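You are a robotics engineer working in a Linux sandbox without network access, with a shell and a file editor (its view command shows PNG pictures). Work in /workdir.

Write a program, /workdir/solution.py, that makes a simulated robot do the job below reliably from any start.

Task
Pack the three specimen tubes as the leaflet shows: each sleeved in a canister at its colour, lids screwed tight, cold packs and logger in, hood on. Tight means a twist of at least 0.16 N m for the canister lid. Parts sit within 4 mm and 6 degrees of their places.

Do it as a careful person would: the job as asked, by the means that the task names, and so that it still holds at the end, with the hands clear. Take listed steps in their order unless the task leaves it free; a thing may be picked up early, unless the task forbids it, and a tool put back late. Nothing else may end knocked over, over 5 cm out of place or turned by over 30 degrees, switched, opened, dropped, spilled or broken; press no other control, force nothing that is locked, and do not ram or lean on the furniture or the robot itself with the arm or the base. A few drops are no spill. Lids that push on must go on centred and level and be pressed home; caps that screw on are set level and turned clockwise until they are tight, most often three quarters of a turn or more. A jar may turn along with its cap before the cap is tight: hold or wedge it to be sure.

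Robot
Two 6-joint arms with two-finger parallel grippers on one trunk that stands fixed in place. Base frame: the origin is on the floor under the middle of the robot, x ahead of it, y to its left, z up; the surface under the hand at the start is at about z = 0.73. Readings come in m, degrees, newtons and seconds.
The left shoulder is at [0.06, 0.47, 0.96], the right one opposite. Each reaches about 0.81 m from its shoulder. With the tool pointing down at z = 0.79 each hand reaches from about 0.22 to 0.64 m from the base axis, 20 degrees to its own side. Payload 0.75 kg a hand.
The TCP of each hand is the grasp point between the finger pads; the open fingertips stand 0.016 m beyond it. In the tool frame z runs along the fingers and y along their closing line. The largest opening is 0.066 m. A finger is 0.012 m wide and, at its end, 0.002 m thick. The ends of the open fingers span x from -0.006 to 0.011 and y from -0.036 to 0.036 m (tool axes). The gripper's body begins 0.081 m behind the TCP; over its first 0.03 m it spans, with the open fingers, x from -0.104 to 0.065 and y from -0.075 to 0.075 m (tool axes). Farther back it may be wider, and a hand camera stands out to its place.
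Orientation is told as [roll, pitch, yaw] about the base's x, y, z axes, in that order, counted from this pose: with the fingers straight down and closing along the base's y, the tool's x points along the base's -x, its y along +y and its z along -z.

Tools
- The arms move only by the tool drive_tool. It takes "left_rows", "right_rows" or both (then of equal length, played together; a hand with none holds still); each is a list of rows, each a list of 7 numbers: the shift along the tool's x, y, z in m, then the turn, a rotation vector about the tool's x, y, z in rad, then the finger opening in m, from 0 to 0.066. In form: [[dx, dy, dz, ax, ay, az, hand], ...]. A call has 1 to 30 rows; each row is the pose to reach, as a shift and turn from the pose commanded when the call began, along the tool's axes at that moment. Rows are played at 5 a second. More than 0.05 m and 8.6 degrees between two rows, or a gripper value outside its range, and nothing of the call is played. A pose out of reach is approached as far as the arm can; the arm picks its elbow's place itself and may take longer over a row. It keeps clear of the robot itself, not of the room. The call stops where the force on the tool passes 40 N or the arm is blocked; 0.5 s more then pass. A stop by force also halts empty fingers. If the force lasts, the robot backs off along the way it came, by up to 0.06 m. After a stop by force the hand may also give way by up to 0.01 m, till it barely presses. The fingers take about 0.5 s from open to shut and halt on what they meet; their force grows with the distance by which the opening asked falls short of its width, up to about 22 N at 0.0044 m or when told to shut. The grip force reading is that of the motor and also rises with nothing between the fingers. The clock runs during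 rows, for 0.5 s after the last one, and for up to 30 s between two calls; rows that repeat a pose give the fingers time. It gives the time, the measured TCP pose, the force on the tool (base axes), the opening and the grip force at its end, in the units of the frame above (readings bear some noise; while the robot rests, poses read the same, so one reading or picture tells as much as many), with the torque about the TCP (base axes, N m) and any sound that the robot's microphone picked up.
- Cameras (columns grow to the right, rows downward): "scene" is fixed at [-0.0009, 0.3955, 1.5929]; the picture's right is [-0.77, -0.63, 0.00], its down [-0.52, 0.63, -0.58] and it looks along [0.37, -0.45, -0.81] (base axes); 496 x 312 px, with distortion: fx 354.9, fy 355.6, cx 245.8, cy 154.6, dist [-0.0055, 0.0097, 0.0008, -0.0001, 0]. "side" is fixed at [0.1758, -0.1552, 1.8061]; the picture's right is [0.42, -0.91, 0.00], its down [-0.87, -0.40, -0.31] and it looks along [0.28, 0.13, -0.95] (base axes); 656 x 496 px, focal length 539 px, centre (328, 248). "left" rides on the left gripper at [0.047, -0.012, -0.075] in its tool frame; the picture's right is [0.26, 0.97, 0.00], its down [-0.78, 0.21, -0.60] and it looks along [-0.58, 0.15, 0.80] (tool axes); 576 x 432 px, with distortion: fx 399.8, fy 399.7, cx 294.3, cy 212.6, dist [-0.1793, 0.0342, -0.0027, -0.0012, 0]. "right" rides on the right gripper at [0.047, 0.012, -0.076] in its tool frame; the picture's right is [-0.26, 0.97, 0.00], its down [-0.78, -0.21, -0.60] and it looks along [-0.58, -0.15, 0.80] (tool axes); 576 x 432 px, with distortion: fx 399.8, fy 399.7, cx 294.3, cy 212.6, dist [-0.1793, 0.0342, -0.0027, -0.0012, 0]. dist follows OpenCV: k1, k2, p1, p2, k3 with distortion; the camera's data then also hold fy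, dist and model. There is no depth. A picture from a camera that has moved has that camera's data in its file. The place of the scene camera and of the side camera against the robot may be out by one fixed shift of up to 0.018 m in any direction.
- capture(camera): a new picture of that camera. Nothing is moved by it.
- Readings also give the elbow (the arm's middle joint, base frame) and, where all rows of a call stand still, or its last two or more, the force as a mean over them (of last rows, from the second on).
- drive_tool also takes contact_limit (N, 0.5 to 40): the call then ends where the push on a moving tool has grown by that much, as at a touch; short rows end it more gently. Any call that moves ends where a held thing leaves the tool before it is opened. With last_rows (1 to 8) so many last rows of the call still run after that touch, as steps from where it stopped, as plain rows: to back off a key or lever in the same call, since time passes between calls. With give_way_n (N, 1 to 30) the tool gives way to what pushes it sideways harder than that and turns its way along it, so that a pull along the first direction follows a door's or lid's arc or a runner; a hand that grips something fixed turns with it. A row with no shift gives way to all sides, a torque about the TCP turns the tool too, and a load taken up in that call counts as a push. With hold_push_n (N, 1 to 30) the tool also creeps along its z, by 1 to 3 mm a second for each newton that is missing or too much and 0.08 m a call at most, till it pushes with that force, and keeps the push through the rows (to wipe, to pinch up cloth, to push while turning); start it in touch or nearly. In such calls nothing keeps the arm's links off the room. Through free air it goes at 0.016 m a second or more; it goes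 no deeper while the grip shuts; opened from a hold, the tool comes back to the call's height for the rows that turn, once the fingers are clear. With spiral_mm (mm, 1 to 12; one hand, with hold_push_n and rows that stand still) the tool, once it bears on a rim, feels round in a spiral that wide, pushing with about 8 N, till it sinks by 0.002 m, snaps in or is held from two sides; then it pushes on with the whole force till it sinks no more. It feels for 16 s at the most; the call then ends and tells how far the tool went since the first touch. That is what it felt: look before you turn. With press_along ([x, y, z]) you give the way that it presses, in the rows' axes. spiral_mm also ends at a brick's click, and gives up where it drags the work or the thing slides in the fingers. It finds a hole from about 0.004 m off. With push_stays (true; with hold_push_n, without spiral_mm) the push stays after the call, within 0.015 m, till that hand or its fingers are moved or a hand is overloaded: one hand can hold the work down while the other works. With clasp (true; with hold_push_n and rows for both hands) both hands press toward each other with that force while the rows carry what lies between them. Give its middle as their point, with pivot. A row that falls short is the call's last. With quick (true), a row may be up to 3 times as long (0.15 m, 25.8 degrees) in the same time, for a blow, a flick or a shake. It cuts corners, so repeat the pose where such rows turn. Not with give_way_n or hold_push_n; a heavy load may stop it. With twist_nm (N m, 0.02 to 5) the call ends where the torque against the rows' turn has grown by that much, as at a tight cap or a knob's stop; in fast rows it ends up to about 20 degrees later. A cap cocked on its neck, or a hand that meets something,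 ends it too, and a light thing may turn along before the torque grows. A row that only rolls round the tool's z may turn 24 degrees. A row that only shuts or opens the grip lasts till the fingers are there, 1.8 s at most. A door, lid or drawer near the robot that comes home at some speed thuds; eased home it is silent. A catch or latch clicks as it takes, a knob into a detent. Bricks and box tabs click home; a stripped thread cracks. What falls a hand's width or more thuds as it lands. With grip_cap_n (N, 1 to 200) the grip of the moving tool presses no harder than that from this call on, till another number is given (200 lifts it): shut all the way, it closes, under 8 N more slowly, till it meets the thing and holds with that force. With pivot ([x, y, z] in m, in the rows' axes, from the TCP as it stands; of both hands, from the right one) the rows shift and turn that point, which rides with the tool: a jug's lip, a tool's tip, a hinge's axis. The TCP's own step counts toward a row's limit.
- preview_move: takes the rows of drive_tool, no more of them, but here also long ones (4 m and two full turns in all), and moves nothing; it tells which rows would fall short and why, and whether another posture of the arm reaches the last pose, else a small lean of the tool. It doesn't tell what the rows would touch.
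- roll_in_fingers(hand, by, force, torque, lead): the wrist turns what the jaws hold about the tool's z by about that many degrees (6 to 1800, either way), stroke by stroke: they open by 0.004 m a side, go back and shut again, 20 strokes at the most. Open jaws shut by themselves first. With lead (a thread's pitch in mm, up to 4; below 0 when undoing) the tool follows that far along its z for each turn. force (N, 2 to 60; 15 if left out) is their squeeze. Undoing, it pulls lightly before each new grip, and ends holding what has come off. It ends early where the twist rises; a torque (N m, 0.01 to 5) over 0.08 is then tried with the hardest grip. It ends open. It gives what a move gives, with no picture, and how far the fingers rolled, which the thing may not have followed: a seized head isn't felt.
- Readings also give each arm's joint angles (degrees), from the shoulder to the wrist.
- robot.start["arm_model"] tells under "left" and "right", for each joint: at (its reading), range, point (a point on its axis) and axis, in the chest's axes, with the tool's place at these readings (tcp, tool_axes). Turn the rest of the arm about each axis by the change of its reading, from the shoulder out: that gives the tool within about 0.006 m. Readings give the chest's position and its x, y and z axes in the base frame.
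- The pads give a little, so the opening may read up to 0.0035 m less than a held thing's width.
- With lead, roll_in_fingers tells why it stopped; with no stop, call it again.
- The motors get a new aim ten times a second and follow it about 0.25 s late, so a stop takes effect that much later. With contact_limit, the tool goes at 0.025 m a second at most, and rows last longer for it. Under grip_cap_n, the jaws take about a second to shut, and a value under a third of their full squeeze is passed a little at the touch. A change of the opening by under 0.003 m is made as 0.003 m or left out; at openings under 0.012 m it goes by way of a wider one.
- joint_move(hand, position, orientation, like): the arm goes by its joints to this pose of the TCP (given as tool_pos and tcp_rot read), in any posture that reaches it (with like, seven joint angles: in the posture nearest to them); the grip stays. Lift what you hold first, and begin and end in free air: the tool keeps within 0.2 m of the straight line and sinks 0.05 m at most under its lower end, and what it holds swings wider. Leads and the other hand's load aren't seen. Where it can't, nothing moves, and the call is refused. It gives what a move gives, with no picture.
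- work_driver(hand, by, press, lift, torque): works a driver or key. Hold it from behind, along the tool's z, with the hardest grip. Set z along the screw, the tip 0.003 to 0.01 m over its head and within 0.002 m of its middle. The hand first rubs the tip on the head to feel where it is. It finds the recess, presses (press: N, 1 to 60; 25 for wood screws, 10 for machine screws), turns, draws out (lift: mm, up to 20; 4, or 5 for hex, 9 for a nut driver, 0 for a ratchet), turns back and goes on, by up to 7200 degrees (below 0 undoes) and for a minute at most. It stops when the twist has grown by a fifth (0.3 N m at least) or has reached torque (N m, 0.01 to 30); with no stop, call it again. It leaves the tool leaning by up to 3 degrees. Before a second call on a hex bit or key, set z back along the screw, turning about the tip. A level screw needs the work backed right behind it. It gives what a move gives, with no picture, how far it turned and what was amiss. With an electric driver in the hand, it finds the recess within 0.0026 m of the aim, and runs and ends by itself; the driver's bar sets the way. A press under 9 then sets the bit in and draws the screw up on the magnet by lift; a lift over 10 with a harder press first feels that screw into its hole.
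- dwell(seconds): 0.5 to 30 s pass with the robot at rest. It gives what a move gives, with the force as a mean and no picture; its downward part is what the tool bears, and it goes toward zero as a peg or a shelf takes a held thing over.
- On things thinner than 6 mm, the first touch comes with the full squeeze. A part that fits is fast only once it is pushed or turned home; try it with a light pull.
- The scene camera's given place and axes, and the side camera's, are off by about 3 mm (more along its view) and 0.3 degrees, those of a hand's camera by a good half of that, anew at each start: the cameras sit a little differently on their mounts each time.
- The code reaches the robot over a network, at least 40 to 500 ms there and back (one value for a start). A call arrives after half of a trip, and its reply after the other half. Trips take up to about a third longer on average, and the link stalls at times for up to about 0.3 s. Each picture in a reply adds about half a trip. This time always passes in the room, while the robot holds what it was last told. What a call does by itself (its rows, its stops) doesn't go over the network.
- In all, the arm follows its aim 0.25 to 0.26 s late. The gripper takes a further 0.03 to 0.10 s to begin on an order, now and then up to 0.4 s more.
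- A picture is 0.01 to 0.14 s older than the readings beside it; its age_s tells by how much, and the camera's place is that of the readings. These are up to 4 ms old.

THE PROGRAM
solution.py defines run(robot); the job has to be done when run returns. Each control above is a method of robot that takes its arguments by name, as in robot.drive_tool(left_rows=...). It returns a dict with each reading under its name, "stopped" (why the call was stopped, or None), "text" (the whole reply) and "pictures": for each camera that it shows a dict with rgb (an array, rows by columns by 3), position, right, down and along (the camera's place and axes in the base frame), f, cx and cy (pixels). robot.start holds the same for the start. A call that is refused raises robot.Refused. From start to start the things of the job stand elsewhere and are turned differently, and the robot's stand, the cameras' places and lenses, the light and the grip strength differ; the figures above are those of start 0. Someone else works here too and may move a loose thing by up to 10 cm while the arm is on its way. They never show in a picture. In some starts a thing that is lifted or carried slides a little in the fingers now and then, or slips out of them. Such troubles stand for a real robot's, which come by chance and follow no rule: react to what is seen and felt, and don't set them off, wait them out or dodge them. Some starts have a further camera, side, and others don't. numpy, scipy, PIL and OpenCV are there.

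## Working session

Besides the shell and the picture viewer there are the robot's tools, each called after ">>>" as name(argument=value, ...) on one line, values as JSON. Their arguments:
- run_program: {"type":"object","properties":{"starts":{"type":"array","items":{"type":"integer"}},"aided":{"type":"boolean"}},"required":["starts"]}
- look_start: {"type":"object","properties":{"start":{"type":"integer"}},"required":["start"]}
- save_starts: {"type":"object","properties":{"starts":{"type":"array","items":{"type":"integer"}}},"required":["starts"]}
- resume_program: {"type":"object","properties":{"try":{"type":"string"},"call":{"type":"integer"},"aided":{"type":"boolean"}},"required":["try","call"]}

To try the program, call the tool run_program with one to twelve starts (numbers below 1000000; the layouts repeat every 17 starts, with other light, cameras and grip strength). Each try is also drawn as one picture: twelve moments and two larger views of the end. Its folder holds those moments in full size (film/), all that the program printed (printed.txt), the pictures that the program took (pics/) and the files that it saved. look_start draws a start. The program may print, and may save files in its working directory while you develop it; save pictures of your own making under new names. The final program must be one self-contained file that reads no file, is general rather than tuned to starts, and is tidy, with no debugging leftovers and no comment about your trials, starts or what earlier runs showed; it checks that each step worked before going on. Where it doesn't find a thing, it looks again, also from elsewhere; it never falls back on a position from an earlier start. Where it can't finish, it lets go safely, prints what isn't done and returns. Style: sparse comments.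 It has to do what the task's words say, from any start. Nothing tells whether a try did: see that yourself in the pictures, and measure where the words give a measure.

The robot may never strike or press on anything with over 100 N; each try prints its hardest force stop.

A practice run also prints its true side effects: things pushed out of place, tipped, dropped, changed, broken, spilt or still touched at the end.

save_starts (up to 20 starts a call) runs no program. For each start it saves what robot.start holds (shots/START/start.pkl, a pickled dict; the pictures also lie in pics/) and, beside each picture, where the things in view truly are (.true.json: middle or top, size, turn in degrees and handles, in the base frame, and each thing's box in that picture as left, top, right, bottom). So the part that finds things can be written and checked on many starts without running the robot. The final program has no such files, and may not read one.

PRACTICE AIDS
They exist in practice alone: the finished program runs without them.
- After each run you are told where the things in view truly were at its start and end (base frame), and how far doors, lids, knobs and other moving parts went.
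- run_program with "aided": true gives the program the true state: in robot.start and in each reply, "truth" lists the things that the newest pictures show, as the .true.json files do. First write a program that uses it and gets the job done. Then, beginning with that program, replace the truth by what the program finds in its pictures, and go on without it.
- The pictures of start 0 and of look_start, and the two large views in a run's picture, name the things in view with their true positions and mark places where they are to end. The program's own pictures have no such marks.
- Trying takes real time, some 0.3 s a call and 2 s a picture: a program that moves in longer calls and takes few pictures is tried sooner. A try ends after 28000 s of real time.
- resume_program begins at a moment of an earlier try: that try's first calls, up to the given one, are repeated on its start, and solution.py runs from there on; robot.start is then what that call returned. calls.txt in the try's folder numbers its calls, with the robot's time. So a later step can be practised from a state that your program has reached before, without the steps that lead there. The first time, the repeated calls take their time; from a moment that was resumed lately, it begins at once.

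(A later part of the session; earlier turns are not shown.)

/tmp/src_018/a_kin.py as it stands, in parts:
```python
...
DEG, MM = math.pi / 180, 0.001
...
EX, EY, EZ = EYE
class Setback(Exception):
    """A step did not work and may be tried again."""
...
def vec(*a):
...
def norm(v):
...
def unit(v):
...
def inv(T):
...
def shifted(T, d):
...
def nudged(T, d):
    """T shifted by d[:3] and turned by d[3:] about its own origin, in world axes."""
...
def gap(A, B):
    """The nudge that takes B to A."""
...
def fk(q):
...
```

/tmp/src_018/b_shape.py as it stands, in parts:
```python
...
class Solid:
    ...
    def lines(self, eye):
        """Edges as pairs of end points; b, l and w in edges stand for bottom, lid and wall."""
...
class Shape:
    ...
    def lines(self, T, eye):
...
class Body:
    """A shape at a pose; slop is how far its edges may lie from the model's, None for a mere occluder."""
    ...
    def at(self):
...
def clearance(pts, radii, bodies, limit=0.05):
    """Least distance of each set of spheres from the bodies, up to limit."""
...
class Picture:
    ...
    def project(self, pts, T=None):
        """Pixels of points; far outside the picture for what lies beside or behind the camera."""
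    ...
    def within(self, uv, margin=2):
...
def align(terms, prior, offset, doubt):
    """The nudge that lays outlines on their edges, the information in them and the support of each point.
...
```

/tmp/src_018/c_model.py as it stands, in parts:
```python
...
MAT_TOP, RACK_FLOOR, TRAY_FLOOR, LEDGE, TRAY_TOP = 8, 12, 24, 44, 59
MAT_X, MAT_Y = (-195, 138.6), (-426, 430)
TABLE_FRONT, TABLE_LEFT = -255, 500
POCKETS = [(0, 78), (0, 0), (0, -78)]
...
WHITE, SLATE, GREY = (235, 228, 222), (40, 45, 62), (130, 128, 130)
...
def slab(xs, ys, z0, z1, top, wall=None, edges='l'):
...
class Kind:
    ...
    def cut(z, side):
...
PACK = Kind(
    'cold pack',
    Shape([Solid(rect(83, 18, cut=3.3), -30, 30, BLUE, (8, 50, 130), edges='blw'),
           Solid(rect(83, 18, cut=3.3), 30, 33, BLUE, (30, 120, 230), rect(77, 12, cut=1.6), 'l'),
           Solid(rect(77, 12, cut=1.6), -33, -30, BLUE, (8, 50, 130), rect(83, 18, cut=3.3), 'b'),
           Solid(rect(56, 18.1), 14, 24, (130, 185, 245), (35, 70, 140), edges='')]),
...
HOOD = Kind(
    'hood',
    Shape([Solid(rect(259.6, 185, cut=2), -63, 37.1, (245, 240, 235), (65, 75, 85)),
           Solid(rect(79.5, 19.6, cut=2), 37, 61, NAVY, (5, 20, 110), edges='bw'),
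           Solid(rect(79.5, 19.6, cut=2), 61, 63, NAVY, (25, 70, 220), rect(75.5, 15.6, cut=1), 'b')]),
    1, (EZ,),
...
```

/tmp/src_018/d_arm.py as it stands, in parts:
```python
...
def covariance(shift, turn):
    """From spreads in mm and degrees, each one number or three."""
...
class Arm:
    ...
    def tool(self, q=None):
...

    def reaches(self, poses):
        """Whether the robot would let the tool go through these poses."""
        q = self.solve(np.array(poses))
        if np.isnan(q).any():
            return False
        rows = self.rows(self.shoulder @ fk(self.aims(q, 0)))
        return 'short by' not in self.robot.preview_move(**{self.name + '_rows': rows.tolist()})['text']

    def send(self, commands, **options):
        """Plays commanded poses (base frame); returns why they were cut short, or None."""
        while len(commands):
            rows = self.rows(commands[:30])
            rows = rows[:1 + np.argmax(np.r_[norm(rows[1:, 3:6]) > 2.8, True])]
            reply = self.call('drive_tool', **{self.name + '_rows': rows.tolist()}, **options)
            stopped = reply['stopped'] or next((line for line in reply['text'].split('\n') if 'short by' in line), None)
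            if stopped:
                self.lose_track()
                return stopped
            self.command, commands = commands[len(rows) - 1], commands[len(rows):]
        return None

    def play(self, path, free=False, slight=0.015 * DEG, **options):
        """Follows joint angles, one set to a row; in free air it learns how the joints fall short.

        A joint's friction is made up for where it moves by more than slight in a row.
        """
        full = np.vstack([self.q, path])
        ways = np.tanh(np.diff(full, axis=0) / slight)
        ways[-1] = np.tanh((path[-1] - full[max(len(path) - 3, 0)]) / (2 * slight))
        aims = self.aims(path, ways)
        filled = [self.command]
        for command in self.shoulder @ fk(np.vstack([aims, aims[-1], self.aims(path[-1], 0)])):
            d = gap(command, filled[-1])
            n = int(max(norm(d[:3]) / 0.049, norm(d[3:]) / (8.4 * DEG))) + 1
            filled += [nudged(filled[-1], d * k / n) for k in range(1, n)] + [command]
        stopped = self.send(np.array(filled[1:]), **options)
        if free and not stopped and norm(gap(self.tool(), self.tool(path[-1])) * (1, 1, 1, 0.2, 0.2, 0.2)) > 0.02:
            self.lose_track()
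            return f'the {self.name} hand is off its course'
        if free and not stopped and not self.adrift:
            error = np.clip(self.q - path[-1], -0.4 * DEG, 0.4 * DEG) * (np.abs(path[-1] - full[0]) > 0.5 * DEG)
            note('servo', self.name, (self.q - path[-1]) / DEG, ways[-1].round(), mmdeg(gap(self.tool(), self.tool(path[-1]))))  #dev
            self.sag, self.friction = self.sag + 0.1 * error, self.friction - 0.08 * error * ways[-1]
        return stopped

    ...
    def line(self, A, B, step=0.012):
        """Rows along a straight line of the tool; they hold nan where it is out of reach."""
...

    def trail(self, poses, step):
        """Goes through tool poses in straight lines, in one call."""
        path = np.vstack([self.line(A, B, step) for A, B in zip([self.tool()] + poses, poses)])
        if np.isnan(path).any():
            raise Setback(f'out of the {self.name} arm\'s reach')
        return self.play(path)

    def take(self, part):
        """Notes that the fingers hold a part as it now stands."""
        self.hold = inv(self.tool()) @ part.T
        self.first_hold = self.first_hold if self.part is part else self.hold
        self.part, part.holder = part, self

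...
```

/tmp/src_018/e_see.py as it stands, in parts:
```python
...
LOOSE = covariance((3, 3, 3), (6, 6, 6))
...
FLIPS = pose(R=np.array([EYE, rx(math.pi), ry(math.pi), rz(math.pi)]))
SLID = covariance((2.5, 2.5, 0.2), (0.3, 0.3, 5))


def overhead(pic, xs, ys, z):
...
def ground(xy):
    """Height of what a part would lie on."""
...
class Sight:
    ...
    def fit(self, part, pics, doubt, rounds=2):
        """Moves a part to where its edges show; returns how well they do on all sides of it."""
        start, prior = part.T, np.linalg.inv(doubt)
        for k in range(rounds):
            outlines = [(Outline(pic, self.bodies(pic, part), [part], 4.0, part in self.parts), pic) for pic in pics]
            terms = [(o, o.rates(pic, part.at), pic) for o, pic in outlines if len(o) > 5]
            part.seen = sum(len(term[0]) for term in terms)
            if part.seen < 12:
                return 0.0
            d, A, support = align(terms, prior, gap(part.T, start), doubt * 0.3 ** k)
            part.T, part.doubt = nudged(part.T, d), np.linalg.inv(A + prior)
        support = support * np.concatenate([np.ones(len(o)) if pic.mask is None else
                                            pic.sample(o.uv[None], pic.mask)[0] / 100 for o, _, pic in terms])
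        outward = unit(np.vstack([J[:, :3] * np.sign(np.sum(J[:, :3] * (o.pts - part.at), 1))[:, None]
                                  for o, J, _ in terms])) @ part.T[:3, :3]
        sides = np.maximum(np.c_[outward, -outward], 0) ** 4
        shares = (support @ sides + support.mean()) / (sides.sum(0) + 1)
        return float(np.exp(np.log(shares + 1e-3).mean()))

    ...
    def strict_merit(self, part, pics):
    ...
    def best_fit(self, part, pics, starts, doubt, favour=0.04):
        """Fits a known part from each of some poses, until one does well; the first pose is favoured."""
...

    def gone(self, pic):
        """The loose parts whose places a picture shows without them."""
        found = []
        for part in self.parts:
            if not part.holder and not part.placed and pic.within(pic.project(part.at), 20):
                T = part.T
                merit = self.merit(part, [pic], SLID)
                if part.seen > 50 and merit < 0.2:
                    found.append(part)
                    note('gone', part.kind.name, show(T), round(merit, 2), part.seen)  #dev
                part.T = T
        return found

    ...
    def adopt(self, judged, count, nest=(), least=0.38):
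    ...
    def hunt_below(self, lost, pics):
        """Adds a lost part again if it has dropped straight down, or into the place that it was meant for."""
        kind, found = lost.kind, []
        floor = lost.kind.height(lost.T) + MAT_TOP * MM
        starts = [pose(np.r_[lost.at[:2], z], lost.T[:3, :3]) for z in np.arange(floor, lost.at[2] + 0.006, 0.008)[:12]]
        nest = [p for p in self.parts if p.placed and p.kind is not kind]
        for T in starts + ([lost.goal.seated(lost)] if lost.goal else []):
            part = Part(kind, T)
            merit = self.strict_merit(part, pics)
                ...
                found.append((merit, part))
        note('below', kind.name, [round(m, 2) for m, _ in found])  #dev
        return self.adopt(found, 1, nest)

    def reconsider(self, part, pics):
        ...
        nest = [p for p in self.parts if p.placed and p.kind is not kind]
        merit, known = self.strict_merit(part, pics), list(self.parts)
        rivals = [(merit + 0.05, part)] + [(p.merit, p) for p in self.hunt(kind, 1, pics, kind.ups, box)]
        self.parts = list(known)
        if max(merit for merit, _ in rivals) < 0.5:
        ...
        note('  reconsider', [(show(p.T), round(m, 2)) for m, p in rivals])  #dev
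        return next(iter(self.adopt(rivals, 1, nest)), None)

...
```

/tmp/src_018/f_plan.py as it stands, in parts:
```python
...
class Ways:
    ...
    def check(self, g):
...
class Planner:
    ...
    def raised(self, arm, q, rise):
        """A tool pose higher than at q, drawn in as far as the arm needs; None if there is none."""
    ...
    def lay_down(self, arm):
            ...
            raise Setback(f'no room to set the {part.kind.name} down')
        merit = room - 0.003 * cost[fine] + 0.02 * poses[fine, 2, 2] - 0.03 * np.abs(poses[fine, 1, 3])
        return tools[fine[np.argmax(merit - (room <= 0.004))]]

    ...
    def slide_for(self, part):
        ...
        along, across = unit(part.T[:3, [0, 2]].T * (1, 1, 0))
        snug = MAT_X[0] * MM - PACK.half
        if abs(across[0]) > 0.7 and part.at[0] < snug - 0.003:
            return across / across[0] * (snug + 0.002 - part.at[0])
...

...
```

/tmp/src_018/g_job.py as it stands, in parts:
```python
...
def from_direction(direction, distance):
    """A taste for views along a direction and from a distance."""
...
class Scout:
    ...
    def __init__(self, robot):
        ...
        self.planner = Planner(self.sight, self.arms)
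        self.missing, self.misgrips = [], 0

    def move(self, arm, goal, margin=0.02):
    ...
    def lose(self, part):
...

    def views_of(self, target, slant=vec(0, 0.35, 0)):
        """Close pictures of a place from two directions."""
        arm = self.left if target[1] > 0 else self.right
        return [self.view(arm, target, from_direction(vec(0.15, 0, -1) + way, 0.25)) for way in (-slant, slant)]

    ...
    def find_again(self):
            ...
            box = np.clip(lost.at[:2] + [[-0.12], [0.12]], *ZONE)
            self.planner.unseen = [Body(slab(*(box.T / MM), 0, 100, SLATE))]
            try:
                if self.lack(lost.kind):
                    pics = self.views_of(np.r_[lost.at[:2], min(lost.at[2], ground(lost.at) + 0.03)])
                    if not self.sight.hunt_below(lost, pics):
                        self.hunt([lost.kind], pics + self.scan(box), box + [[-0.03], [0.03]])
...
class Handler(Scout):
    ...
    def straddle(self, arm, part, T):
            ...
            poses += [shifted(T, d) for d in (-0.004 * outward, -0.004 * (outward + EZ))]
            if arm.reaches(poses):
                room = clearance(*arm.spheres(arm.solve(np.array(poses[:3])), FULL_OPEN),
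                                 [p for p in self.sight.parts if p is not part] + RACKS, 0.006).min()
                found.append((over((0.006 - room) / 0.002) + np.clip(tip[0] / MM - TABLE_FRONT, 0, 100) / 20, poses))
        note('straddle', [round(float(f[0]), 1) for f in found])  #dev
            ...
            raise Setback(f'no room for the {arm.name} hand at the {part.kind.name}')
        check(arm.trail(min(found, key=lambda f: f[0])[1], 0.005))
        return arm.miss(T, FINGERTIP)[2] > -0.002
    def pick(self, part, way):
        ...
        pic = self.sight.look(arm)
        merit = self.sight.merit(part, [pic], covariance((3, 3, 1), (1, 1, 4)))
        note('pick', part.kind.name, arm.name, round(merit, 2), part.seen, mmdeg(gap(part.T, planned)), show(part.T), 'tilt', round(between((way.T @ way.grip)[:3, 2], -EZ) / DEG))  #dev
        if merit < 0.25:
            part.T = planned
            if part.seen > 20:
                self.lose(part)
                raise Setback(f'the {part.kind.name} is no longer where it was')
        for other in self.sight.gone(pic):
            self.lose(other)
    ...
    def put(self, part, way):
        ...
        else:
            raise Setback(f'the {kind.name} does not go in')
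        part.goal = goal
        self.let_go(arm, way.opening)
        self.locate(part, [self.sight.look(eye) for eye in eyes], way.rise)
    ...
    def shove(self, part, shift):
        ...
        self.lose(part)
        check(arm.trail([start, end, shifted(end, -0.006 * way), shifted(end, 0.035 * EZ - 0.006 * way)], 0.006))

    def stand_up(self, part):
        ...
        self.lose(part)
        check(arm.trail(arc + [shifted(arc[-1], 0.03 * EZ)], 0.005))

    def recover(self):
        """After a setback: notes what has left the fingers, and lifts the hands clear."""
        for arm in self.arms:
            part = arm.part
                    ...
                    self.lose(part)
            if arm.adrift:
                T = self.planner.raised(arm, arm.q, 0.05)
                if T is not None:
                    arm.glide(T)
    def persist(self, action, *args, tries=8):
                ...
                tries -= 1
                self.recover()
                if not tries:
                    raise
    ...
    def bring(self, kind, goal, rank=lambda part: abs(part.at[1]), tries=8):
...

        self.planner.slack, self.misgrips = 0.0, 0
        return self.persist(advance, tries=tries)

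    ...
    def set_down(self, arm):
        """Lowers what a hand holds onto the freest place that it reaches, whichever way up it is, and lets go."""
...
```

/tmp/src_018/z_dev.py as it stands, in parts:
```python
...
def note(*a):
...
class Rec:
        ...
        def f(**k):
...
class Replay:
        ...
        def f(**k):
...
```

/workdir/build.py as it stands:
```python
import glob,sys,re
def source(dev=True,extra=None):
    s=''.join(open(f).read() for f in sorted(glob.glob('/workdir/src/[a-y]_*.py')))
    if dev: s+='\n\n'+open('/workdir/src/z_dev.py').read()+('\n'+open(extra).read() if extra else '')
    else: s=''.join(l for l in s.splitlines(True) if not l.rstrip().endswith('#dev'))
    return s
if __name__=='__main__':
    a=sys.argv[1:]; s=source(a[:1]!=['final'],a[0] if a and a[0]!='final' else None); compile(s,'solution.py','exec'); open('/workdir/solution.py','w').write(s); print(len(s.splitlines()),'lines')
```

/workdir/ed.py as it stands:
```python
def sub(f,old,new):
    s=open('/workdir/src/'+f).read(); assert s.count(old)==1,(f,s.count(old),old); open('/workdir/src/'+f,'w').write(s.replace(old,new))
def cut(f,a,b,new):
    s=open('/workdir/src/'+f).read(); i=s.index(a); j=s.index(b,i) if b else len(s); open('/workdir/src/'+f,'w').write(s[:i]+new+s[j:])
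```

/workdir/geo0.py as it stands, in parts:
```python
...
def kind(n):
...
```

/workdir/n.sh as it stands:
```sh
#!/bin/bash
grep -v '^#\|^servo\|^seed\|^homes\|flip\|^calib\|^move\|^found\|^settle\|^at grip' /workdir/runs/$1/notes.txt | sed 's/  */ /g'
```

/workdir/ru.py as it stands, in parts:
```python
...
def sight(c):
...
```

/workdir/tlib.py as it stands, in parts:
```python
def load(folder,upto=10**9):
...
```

View /workdir/o.png

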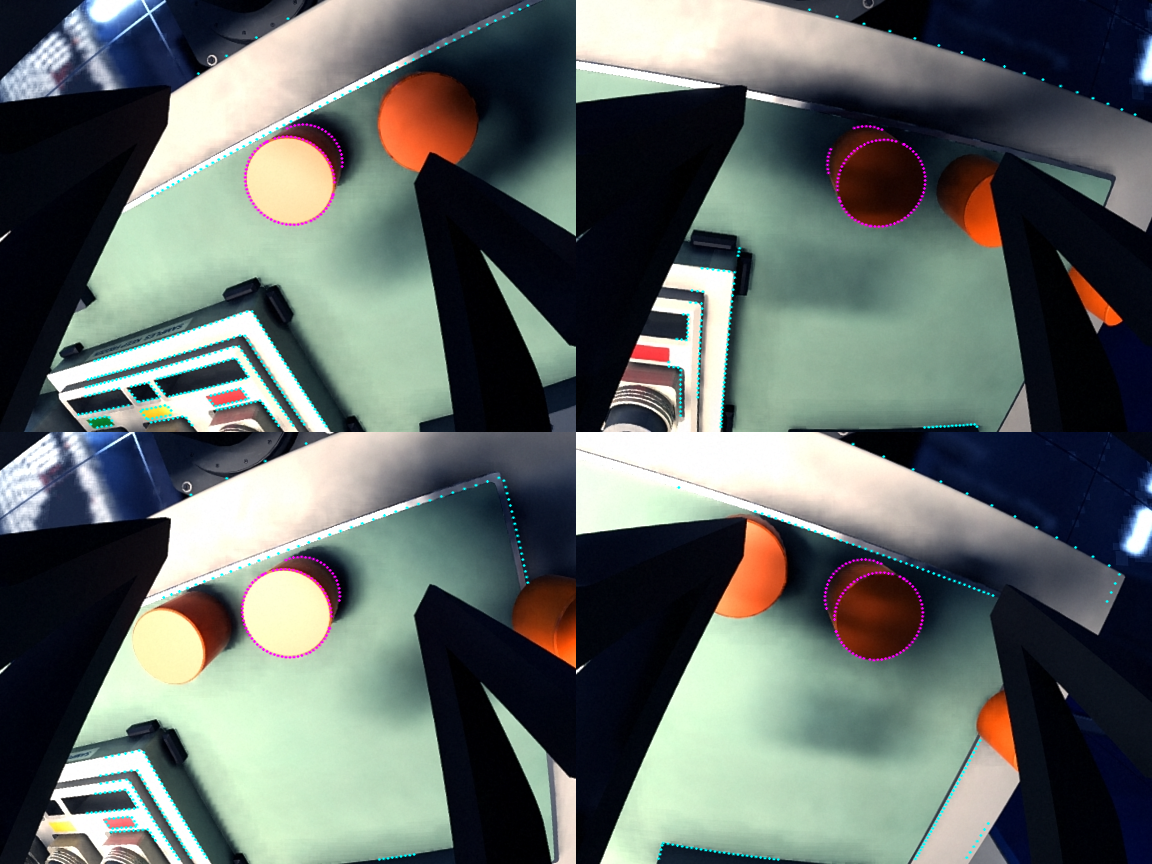

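```bash
cd /workdir && export OMP_NUM_THREADS=1 && python - <<'E'
from ed import *
# 1 pick: multi-start
sub('g_job.py','''        merit = self.sight.merit(part, [pic], covariance((3, 3, 1), (1, 1, 4)))
''','''        slid = [shifted(planned, length * MM * unit(axis * (1, 1, 0)))
                for axis in planned[:3, :3].T if abs(axis[2]) < 0.7 for length in (-13, 13, -26, 26)]
        merit = self.sight.best_fit(part, [pic], [planned] + slid, covariance((3, 3, 1), (1, 1, 4)), 0.08)
''')
sub('g_job.py','''        if merit < 0.25:
            part.T = planned
            if part.seen > 20:
                self.lose(part)
                raise Setback(f'the {part.kind.name} is no longer where it was')
''','''        moved = merit < 0.25 or norm(part.at - planned[:3, 3]) > 0.011
        if merit < 0.25 or part.seen <= 20:
            part.T = planned
        if moved and part.seen > 20:
            self.lose(part)
            raise Setback(f'the {part.kind.name} is no longer where it was')
''')
# 2 gone
sub('e_see.py','''            if not part.holder and not part.placed and pic.within(pic.project(part.at), 20):
                T = part.T
                merit = self.merit(part, [pic], SLID)
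                if part.seen > 50 and merit < 0.2:
''','''            if not part.holder and not part.placed:
                T = part.T
                merit = self.merit(part, [pic], SLID)
                if part.seen > 45 and merit < (0.38 if part.kind is HOOD else 0.2):
''')
# 3 find again
sub('g_job.py','''    def views_of(self, target, slant=vec(0, 0.35, 0)):''','''    def views_of(self, target, slant=vec(0, 0.35, 0), distance=0.25):''')
sub('g_job.py','''from_direction(vec(0.15, 0, -1) + way, 0.25))''','''from_direction(vec(0.15, 0, -1) + way, distance))''')
sub('g_job.py','''            self.planner.unseen = [Body(slab(*(box.T / MM), 0, 100, SLATE))]
''','''            extra = 0.12 if lost.kind is HOOD else 0.0
            self.planner.unseen = [Body(slab(*(box.T + (-extra, extra)) / MM, 0, 135 if extra else 100, SLATE))]
''')
sub('g_job.py','''                    pics = self.views_of(np.r_[lost.at[:2], min(lost.at[2], ground(lost.at) + 0.03)])
''','''                    below = np.r_[lost.at[:2], min(lost.at[2], ground(lost.at) + 0.03)]
                    pics = self.views_of(below, distance=0.25 + extra)
''')
sub('e_see.py','''        note('below', kind.name, [round(m, 2) for m, _ in found])  #dev
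        return self.adopt(found, 1, nest)
''','''        note('below', kind.name, [round(m, 2) for m, _ in found])  #dev
        return self.adopt(found, 1, nest, 0.55 if kind is HOOD else 0.38)
''')
# reconsider: sharp edges excuse glare and shadow
sub('e_see.py','''        merit, known = self.strict_merit(part, pics), list(self.parts)
''','''        least = 0.28 if self.merit(part, pics, LOOSE) > 0.5 else 0.38
        merit, known = self.strict_merit(part, pics), list(self.parts)
''')
sub('e_see.py','''        return next(iter(self.adopt(rivals, 1, nest)), None)''','''        return next(iter(self.adopt(rivals, 1, nest, least)), None)''')
# 4 after a force stop
sub('g_job.py','''    def recover(self):
        """After a setback: notes what has left the fingers, and lifts the hands clear."""
''','''    def recover(self, bumped):
        """After a setback: notes what has left the fingers or may have been hit, and lifts the hands clear."""
''')
sub('g_job.py','''            if arm.adrift:
                T = self.planner.raised(arm, arm.q, 0.05)
''','''            elif arm.adrift and bumped:
                spheres = arm.spheres(arm.q, arm.width)
                for near in [p for p in self.sight.parts if not p.placed and not p.holder]:
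                    if clearance(*spheres, [near]) < 0.03:
                        self.lose(near)
            if arm.adrift:
                T = self.planner.raised(arm, arm.q, 0.05)
''')
sub('g_job.py','''                self.recover()
''','''                self.recover(bumped='force' in str(setback) or 'blocked' in str(setback))
''')
# 5 upright
sub('f_plan.py','''        merit = room - 0.003 * cost[fine] + 0.02 * poses[fine, 2, 2] - 0.03 * np.abs(poses[fine, 1, 3])
''','''        upright = poses[fine, 2, 2] * (0.06 if part.kind.stands or part.kind is HOOD else 0.02)
        merit = room + upright - 0.003 * cost[fine] - 0.03 * np.abs(poses[fine, 1, 3])
''')
# 6 jams
sub('g_job.py','''        else:
            raise Setback(f'the {kind.name} does not go in')
''','''        else:
            self.jams += 1
            if self.jams % 2 == 0 and (kind.stands or kind is HOOD):
                self.set_down(arm)
            raise Setback(f'the {kind.name} does not go in')
''')
sub('g_job.py','''        self.missing, self.misgrips = [], 0
''','''        self.missing, self.misgrips, self.jams = [], 0, 0
''')
sub('g_job.py','''        self.planner.slack, self.misgrips = 0.0, 0
''','''        self.planner.slack, self.misgrips, self.jams = 0.0, 0, 0
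''')
# 7 the mat's border
sub('c_model.py','''MAT_X, MAT_Y = (-195, 138.6), (-426, 430)
''','''MAT_X, MAT_Y, MAT_BORDER = (-195, 138.6), (-426, 430), 5
''')
sub('f_plan.py','''        snug = MAT_X[0] * MM - PACK.half
''','''        snug = (MAT_X[0] - MAT_BORDER) * MM - PACK.half
''')
# 8 exact preview
cut('d_arm.py','    def reaches(self, poses):','    def send(','''    def commands(self, path, slight=0.015 * DEG):
        """The poses to command for joint angles, and the way in which each joint moves last.

        A joint's friction is made up for where it moves by more than slight in a row.
        """
        full = np.vstack([self.q, path])
        ways = np.tanh(np.diff(full, axis=0) / slight)
        ways[-1] = np.tanh((path[-1] - full[max(len(path) - 3, 0)]) / (2 * slight))
        aims = self.aims(path, ways)
        filled = [self.command]
        for command in self.shoulder @ fk(np.vstack([aims, aims[-1], self.aims(path[-1], 0)])):
            d = gap(command, filled[-1])
            n = int(max(norm(d[:3]) / 0.049, norm(d[3:]) / (8.4 * DEG))) + 1
            filled += [nudged(filled[-1], d * k / n) for k in range(1, n)] + [command]
        return np.array(filled[1:]), ways[-1]

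    def reaches(self, path):
        """Whether the robot would let the arm follow these joint angles."""
        if np.isnan(path).any():
            return False
        rows = self.rows(self.commands(path)[0])
        rows = rows[np.linspace(0, len(rows) - 1, min(len(rows), 30)).astype(int)]
        return 'short by' not in self.robot.preview_move(**{self.name + '_rows': rows.tolist()})['text']

''')
cut('d_arm.py','    def play(self','        if free and not stopped and norm','''    def play(self, path, free=False, slight=0.015 * DEG, **options):
        """Follows joint angles, one set to a row; in free air it learns how the joints fall short."""
        if np.isnan(path).any():
            raise Setback(f'out of the {self.name} arm\\'s reach')
        start = self.q
        commands, ways = self.commands(path, slight)
        stopped = self.send(commands, **options)
''')
sub('d_arm.py','np.abs(path[-1] - full[0])','np.abs(path[-1] - start)')
sub('d_arm.py',"ways[-1].round()","ways.round()")
sub('d_arm.py',"0.08 * error * ways[-1]","0.08 * error * ways")
cut('d_arm.py','    def trail(self','    def take(','''    def trail(self, poses, step):
        """Rows through tool poses in straight lines."""
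        return np.vstack([self.line(A, B, step) for A, B in zip([self.tool()] + poses, poses)])

''')
sub('g_job.py','''            if arm.reaches(poses):
''','''            path = arm.trail(poses, 0.005)
            if arm.reaches(path):
''')
sub('g_job.py','''100) / 20, poses))''','''100) / 20, path))''')
sub('g_job.py','''        check(arm.trail(min(found, key=lambda f: f[0])[1], 0.005))''','''        check(arm.play(min(found, key=lambda f: f[0])[1]))''')
sub('g_job.py','''        check(arm.trail([start, end, shifted(end, -0.006 * way), shifted(end, 0.035 * EZ - 0.006 * way)], 0.006))''','''        off = shifted(end, -0.006 * way)
        check(arm.play(arm.trail([start, end, off, shifted(off, 0.035 * EZ)], 0.006)))''')
sub('g_job.py','''        check(arm.trail(arc + [shifted(arc[-1], 0.03 * EZ)], 0.005))''','''        check(arm.play(arm.trail(arc + [shifted(arc[-1], 0.03 * EZ)], 0.005)))''')
E
grep -n "trail\|reaches" src/*.py; python build.py; python - <<'E'
import pickle
st,log=pickle.load(open('/workdir/runs/018_start35/log.pkl','rb'))
for i,l in enumerate(log):
    if l[0]=='preview_move' or (not isinstance(l[2],str) and 'short by' in (l[2].get('text') or '')): print(i+1,l[0],len(list(l[1].values())[0]),l[2]['text'][:300].replace('\n',' | '))
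E
```

```text
src/d_arm.py:169:    def reaches(self, path):
src/d_arm.py:229:    def trail(self, poses, step):
src/g_job.py:258:            path = arm.trail(poses, 0.005)
src/g_job.py:259:            if arm.reaches(path):
src/g_job.py:435:        check(arm.play(arm.trail([start, end, off, shifted(off, 0.035 * EZ)], 0.006)))
src/g_job.py:449:        check(arm.play(arm.trail(arc + [shifted(arc[-1], 0.03 * EZ)], 0.005)))
src/g_job.py:555:        """Lowers what a hand holds onto the freest place that it reaches, whichever way up it is, and lets go."""
2743 lines
548 preview_move 5 every row is in reach
549 preview_move 5 every row is in reach
550 drive_tool 30 clock: 1577.2 | left_tool_pos: [0.26, 0.4302, 1.0808] | left_tcp_rot: [0.1, -0.3, -0.1] | left_wrist_force: [0.3, -0.2, -1.3] | left_moment: [0.03, 0.04, -0.02] | left_width: 0.0659 | left_grip_force: 0.1 | left_joint angles: [11.4, -29.4, 0.0, 113.7, -0.1, 95.5, 11.2] | left_elbow: [-0.0341, 0.489, 1.2509] | right_t
565 preview_move 5 every row is in reach
566 preview_move 5 every row is in reach
567 drive_tool 30 clock: 1628.5 | left_tool_pos: [0.26, 0.4302, 1.0808] | left_tcp_rot: [0.1, -0.3, -0.1] | left_wrist_force: [0.4, 1.0, 0.1] | left_moment: [0.0, -0.01, 0.0] | left_width: 0.0659 | left_grip_force: 0.0 | left_joint angles: [11.4, -29.4, 0.0, 113.7, -0.1, 95.5, 11.2] | left_elbow: [-0.0341, 0.489, 1.2509] | right_tool_
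584 preview_move 5 every row is in reach
585 preview_move 5 every row is in reach
586 drive_tool 30 clock: 1690.5 | left_tool_pos: [0.26, 0.4303, 1.0808] | left_tcp_rot: [0.1, -0.3, -0.1] | left_wrist_force: [-0.3, 0.3, -0.5] | left_moment: [0.01, -0.03, 0.01] | left_width: 0.0659 | left_grip_force: 0.0 | left_joint angles: [11.4, -29.4, 0.0, 113.7, -0.1, 95.5, 11.2] | left_elbow: [-0.0341, 0.489, 1.2509] | right_t
602 preview_move 5 every row is in reach
603 preview_move 5 every row is in reach
```

```bash
cd /workdir && export OMP_NUM_THREADS=1 && cat > rn.py <<'E'
# rn.py folder [tail]: replay a run's replies through the present sources
import sys,types,build,traceback
M=types.ModuleType('M'); sys.modules['M']=M; exec(build.source(),M.__dict__)
r=M.Replay(sys.argv[1])
try: M.run_final(M.Rec(r))
except M.Done as e: print('ended',e)
except BaseException: traceback.print_exc()
N=[n for n in M.NOTES if not n.startswith(('servo','seed','move','settle','#'))]
print('\n'.join(n[:200] for n in N[-int(sys.argv[2]):])); print([n for n in N if n.startswith(('gone','SETB','lose'))])
E
(python rn.py runs/018_start37 8 > a.txt; python rn.py runs/018_start35 6 >> a.txt) & python rn.py runs/018_start36 4 > b.txt; wait; cat a.txt b.txt
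```

```text
ended diverged at 521: drive_tool ['right_rows'] vs preview_move ['right_rows']
stroke right tilt 21 4 51.1 [-0.5  2.7  4.2] [ 0.07 -0.14 -0.29] stopped in row 3 (right hand): the torque grew by the amount
lid (0.8 78.1 101.8 | yaw 120.0 tilt 1.5)
STEP cold packs in
plan cold pack 10.9  meet
pick cold pack right 0.72 145 [ 1.2 -0.9  0.8  0.  -0.2  0.3] (-95.4 -480.3 9.8 | yaw 23.6 tilt 90.0) tilt 14
gone hood (40.0 -294.8 71.0 | yaw 90.1 tilt 0.5) 0.21 101
lose hood (40.0 -294.8 71.0 | yaw 90.1 tilt 0.5)
SETBACK something has been moved
['gone hood (40.0 -294.8 71.0 | yaw 90.1 tilt 0.5) 0.21 101', 'lose hood (40.0 -294.8 71.0 | yaw 90.1 tilt 0.5)', 'SETBACK something has been moved']
ended diverged at 359: joint_move ['hand', 'position', 'orientation', 'like'] vs drive_tool ['left_rows']
stroke right tilt 0 599 50.9 [ 2.6 -5.  -1.4] [-0.18  0.11  0.02] 
stroke right tilt 0 734 49.3 [ 3.8 -3.6 -1.4] [-0.15  0.05  0.  ] stopped in row 5 (right hand): the torque grew by the amount
lid (1.1 -78.1 100.1 | yaw -30.0 tilt 1.1)
stroke right tilt 0 2 50.7 [ 0.4  1.2 -0.1] [-0.06 -0.04 -0.02] stopped in row 3 (right hand): the torque grew by the amount
lid (0.3 -77.1 99.6 | yaw -30.0 tilt 1.1)
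plan lid 0.9  goal
[]
ended diverged at 74: drive_tool ['right_rows'] vs capture ['camera']
plan canister 0.8 held goal
put canister right 2 (0.0 -78.0 61.0 | yaw 0.0 tilt 0.0) rise 4 tilt 28
measure canister 2 0.35 408 [ 0.5  0.6 -2.  -0.9 -3.5  0.5] (0.9 -78.1 105.7 | yaw 0.2 tilt 3.8)
measure canister 2 0.36 413 [-0.6  0.5 -1.3  1.   2.7  0.8] (-1.9 -78.1 103.7 | yaw 0.7 tilt 3.5)
[]
```

```bash
cd /workdir && export OMP_NUM_THREADS=1 && grep -n "\.doubt" src/*.py; python - <<'E'
from ed import *
cut('g_job.py','        slid = [shifted(planned, length','''        note('pick',''','''        merit = self.sight.merit(part, [pic], SHIFTED)
''')
cut('g_job.py','        moved = merit < 0.25 or','        for other in self.sight.gone','''        if merit < 0.25:
            part.T = planned
        if part.seen > 20 and (merit < 0.25 or self.sight.has_slid(part, pic)):
            self.lose(part)
            raise Setback(f'the {part.kind.name} is no longer where it was')
''')
sub('e_see.py','''SLID = covariance((2.5, 2.5, 0.2), (0.3, 0.3, 5))
''','''SLID = covariance((2.5, 2.5, 0.2), (0.3, 0.3, 5))
SHIFTED = covariance((3, 3, 1), (1, 1, 4))
''')
sub('e_see.py','''    def gone(self, pic):''','''    def has_slid(self, part, pic):
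        """Whether a part fits a picture clearly better some way along one of its sides."""
        T = part.T
        starts = [shifted(T, length * MM * unit(axis * (1, 1, 0)))
                  for axis in T[:3, :3].T if abs(axis[2]) < 0.7 for length in (-13, 13, -26, 26)]
        self.best_fit(part, [pic], [T] + starts, SHIFTED, 0.08)
        there, part.T = part.at, T
        return norm(there - part.at) > 0.011

    def gone(self, pic):''')
E
python rn.py runs/018_start36 4 > b.txt & python rn.py runs/018_start49 4 > a.txt; wait; cat a.txt b.txt
```

```text
src/d_arm.py:40:        self.doubt, self.views = np.diag(MODEL_DOUBT ** 2), []
src/d_arm.py:93:            self.doubt = np.linalg.inv(hessian)
src/d_arm.py:94:            step = self.doubt @ gradient
src/e_see.py:88:        doubt = H @ arm.doubt @ H.T + VIEW_NOISE
src/e_see.py:147:            part.T, part.doubt = nudged(part.T, d), np.linalg.inv(A + prior)
ended diverged at 580: drive_tool ['left_rows'] vs drive_tool ['right_rows']
  reconsider [('(-179.3 -475.8 12.7 | yaw 144.9 tilt 83.3)', np.float64(0.62))]
inspect cold pack ('(-179.3 -475.8 12.7 | yaw 144.9 tilt 83.3)', np.float64(0.62))
shove [-6.88 -9.83 -0.  ] right 0.0 (-145.5 -434.6 30.2 | yaw 135.4 tilt 170.0) [-14.3 -20.5   0.    0.    0.    0. ]
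SETBACK the right hand is off its course
['SETBACK the right hand is off its course']
ended diverged at 74: drive_tool ['right_rows'] vs capture ['camera']
plan canister 0.8 held goal
put canister right 2 (0.0 -78.0 61.0 | yaw 0.0 tilt 0.0) rise 4 tilt 28
measure canister 2 0.35 408 [ 0.5  0.6 -2.  -0.9 -3.5  0.5] (0.9 -78.1 105.7 | yaw 0.2 tilt 3.8)
measure canister 2 0.36 413 [-0.6  0.5 -1.3  1.   2.7  0.8] (-1.9 -78.1 103.7 | yaw 0.7 tilt 3.5)
[]
```

```bash
cd /workdir && export OMP_NUM_THREADS=1 && python - <<'E'
from ed import *
sub('e_see.py','''            d, A, support = align(terms, prior, gap(part.T, start), doubt * 0.3 ** k)
            part.T, part.doubt = nudged(part.T, d), np.linalg.inv(A + prior)
''','''            d, _, support = align(terms, prior, gap(part.T, start), doubt * 0.3 ** k)
            part.T = nudged(part.T, d)
''')
E
python rg.py runs/018_start36 90; ./n.sh 018_start36 | grep -n "measure canister\|pick canister" | head -5; python rn.py runs/018_start36 12
```

```text
ended Done('end')
21
16:pick canister right 0.57 230 [ 0.4 0.2 -1.2 0.1 0.8 -0.1] (-33.1 178.0 39.5 | yaw 28.5 tilt 0.4) tilt 29
18:measure canister 1 0.26 313 [ 0.7 0.8 0.5 -1.3 2.1 -0.7] (-31.7 179.4 58.2 | yaw 27.8 tilt 2.2)
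21:measure canister 2 0.35 409 [ 0.5 0.6 -1.8 -1. -3.9 0.5] (1.0 -78.1 105.9 | yaw 0.2 tilt 4.2)
22:measure canister 2 0.35 417 [-0.7 0.5 -1.5 1. 3.1 0.8] (-1.9 -78.1 103.7 | yaw 0.7 tilt 3.4)
23:measure canister 2 0.39 406 [-0.3 -0. -0. 0.5 0.4 0.2] (0.5 -78.2 105.1 | yaw 0.1 tilt 0.5)
ended diverged at 74: drive_tool ['right_rows'] vs capture ['camera']
rummage canister [(np.float64(0.08), '(-28.5 174.3 43.4 | yaw -60.6 tilt 15.5)'), (np.float64(0.06), '(-30.0 174.1 42.7 | yaw 30.6 tilt 9.6)'), (np.float64(-0.03), '(-30.3 172.8 41.8 | yaw -66.4 tilt 
  reconsider [('(-33.6 177.8 40.7 | yaw 28.6 tilt 1.2)', np.float64(0.6))]
inspect canister ('(-33.6 177.8 40.7 | yaw 28.6 tilt 1.2)', np.float64(0.6))
plan canister 1.6  goal
pick canister right 0.57 231 [ 0.5  0.2 -1.2  0.1  0.8 -0.2] (-33.1 178.0 39.5 | yaw 28.4 tilt 0.4) tilt 29
at grip [-0.4  0.4  1.  -0.  -0.1 -0.2] [-1.9 -2.1 -2. ]
grasp canister 44.9
measure canister 1 0.26 311 [ 0.7  0.8  0.5 -1.1  2.1 -0.7] (-31.8 179.4 58.2 | yaw 27.8 tilt 2.0)
plan canister 0.8 held goal
put canister right 2 (0.0 -78.0 61.0 | yaw 0.0 tilt 0.0) rise 4 tilt 28
measure canister 2 0.35 408 [ 0.5  0.6 -2.  -0.9 -3.5  0.5] (0.9 -78.1 105.7 | yaw 0.2 tilt 3.8)
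measure canister 2 0.36 413 [-0.6  0.5 -1.3  1.   2.7  0.8] (-1.9 -78.1 103.7 | yaw 0.7 tilt 3.5)
[]
```

```bash
cd /workdir && export OMP_NUM_THREADS=1 && python build.py final && wc -l solution.py && awk 'length>120' solution.py | head; grep -n "note(\|show(\|mmdeg" solution.py | head; python -m py_compile solution.py && echo ok; ls; ls runs | tail -30; wc -l src/*
```

```text
2648 lines
2648 solution.py
ok
G.json
__pycache__
a.txt
b.txt
build.py
cal1.pkl
cal1.py
cal2.py
cal3.py
cal4.py
cal5.py
case9.pkl
cs.py
dev.py
dry.py
ed.py
ev.py
fake.py
fe.py
fz.py
geo0.py
gl.py
gl2.py
gl3.py
gl_018_start37.pkl
gl_018_start38.pkl
h.py
hd.py
hd2.py
hd3.py
hot.py
kin.pkl
lg.py
mont.py
mv.py
n.sh
o.png
old_a_kin.py
old_b_shape.py
pics
probe.py
pv.py
q.py
q10.py
q11.py
q12.py
q13.py
q2.py
q3.py
q4.py
q5.py
q6.py
q7.py
q8.py
q9.py
rg.py
rn.py
rp.py
ru.py
ru2.py
ru3.py
ru4.py
ru5.py
runs
s28.pkl
shots
solution.py
src
start0
sv.pkl
sv.py
sv2.py
sv3.py
t.py
t2.py
t3.py
tlib.py
tr.py
up.py
v
x1.py
x10.py
x2.py
x3.py
x4.py
x5.py
x6.py
x7.py
x8.py
x9.py
z2.py
015_start13
015_start16
015_start3
015_start7
016_start0
016_start10
016_start13
016_start16
016_start3
016_start4
016_start6
016_start7
017_start0
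017_start13
017_start16
017_start17
017_start33
017_start4
018_start34
018_start35
018_start36
018_start37
018_start38
018_start39
018_start40
018_start42
018_start43
018_start46
018_start48
018_start49
   190 src/a_kin.py
   309 src/b_shape.py
   185 src/c_model.py
   255 src/d_arm.py
   552 src/e_see.py
   494 src/f_plan.py
   700 src/g_job.py
    63 src/z_dev.py
  2748 total
```

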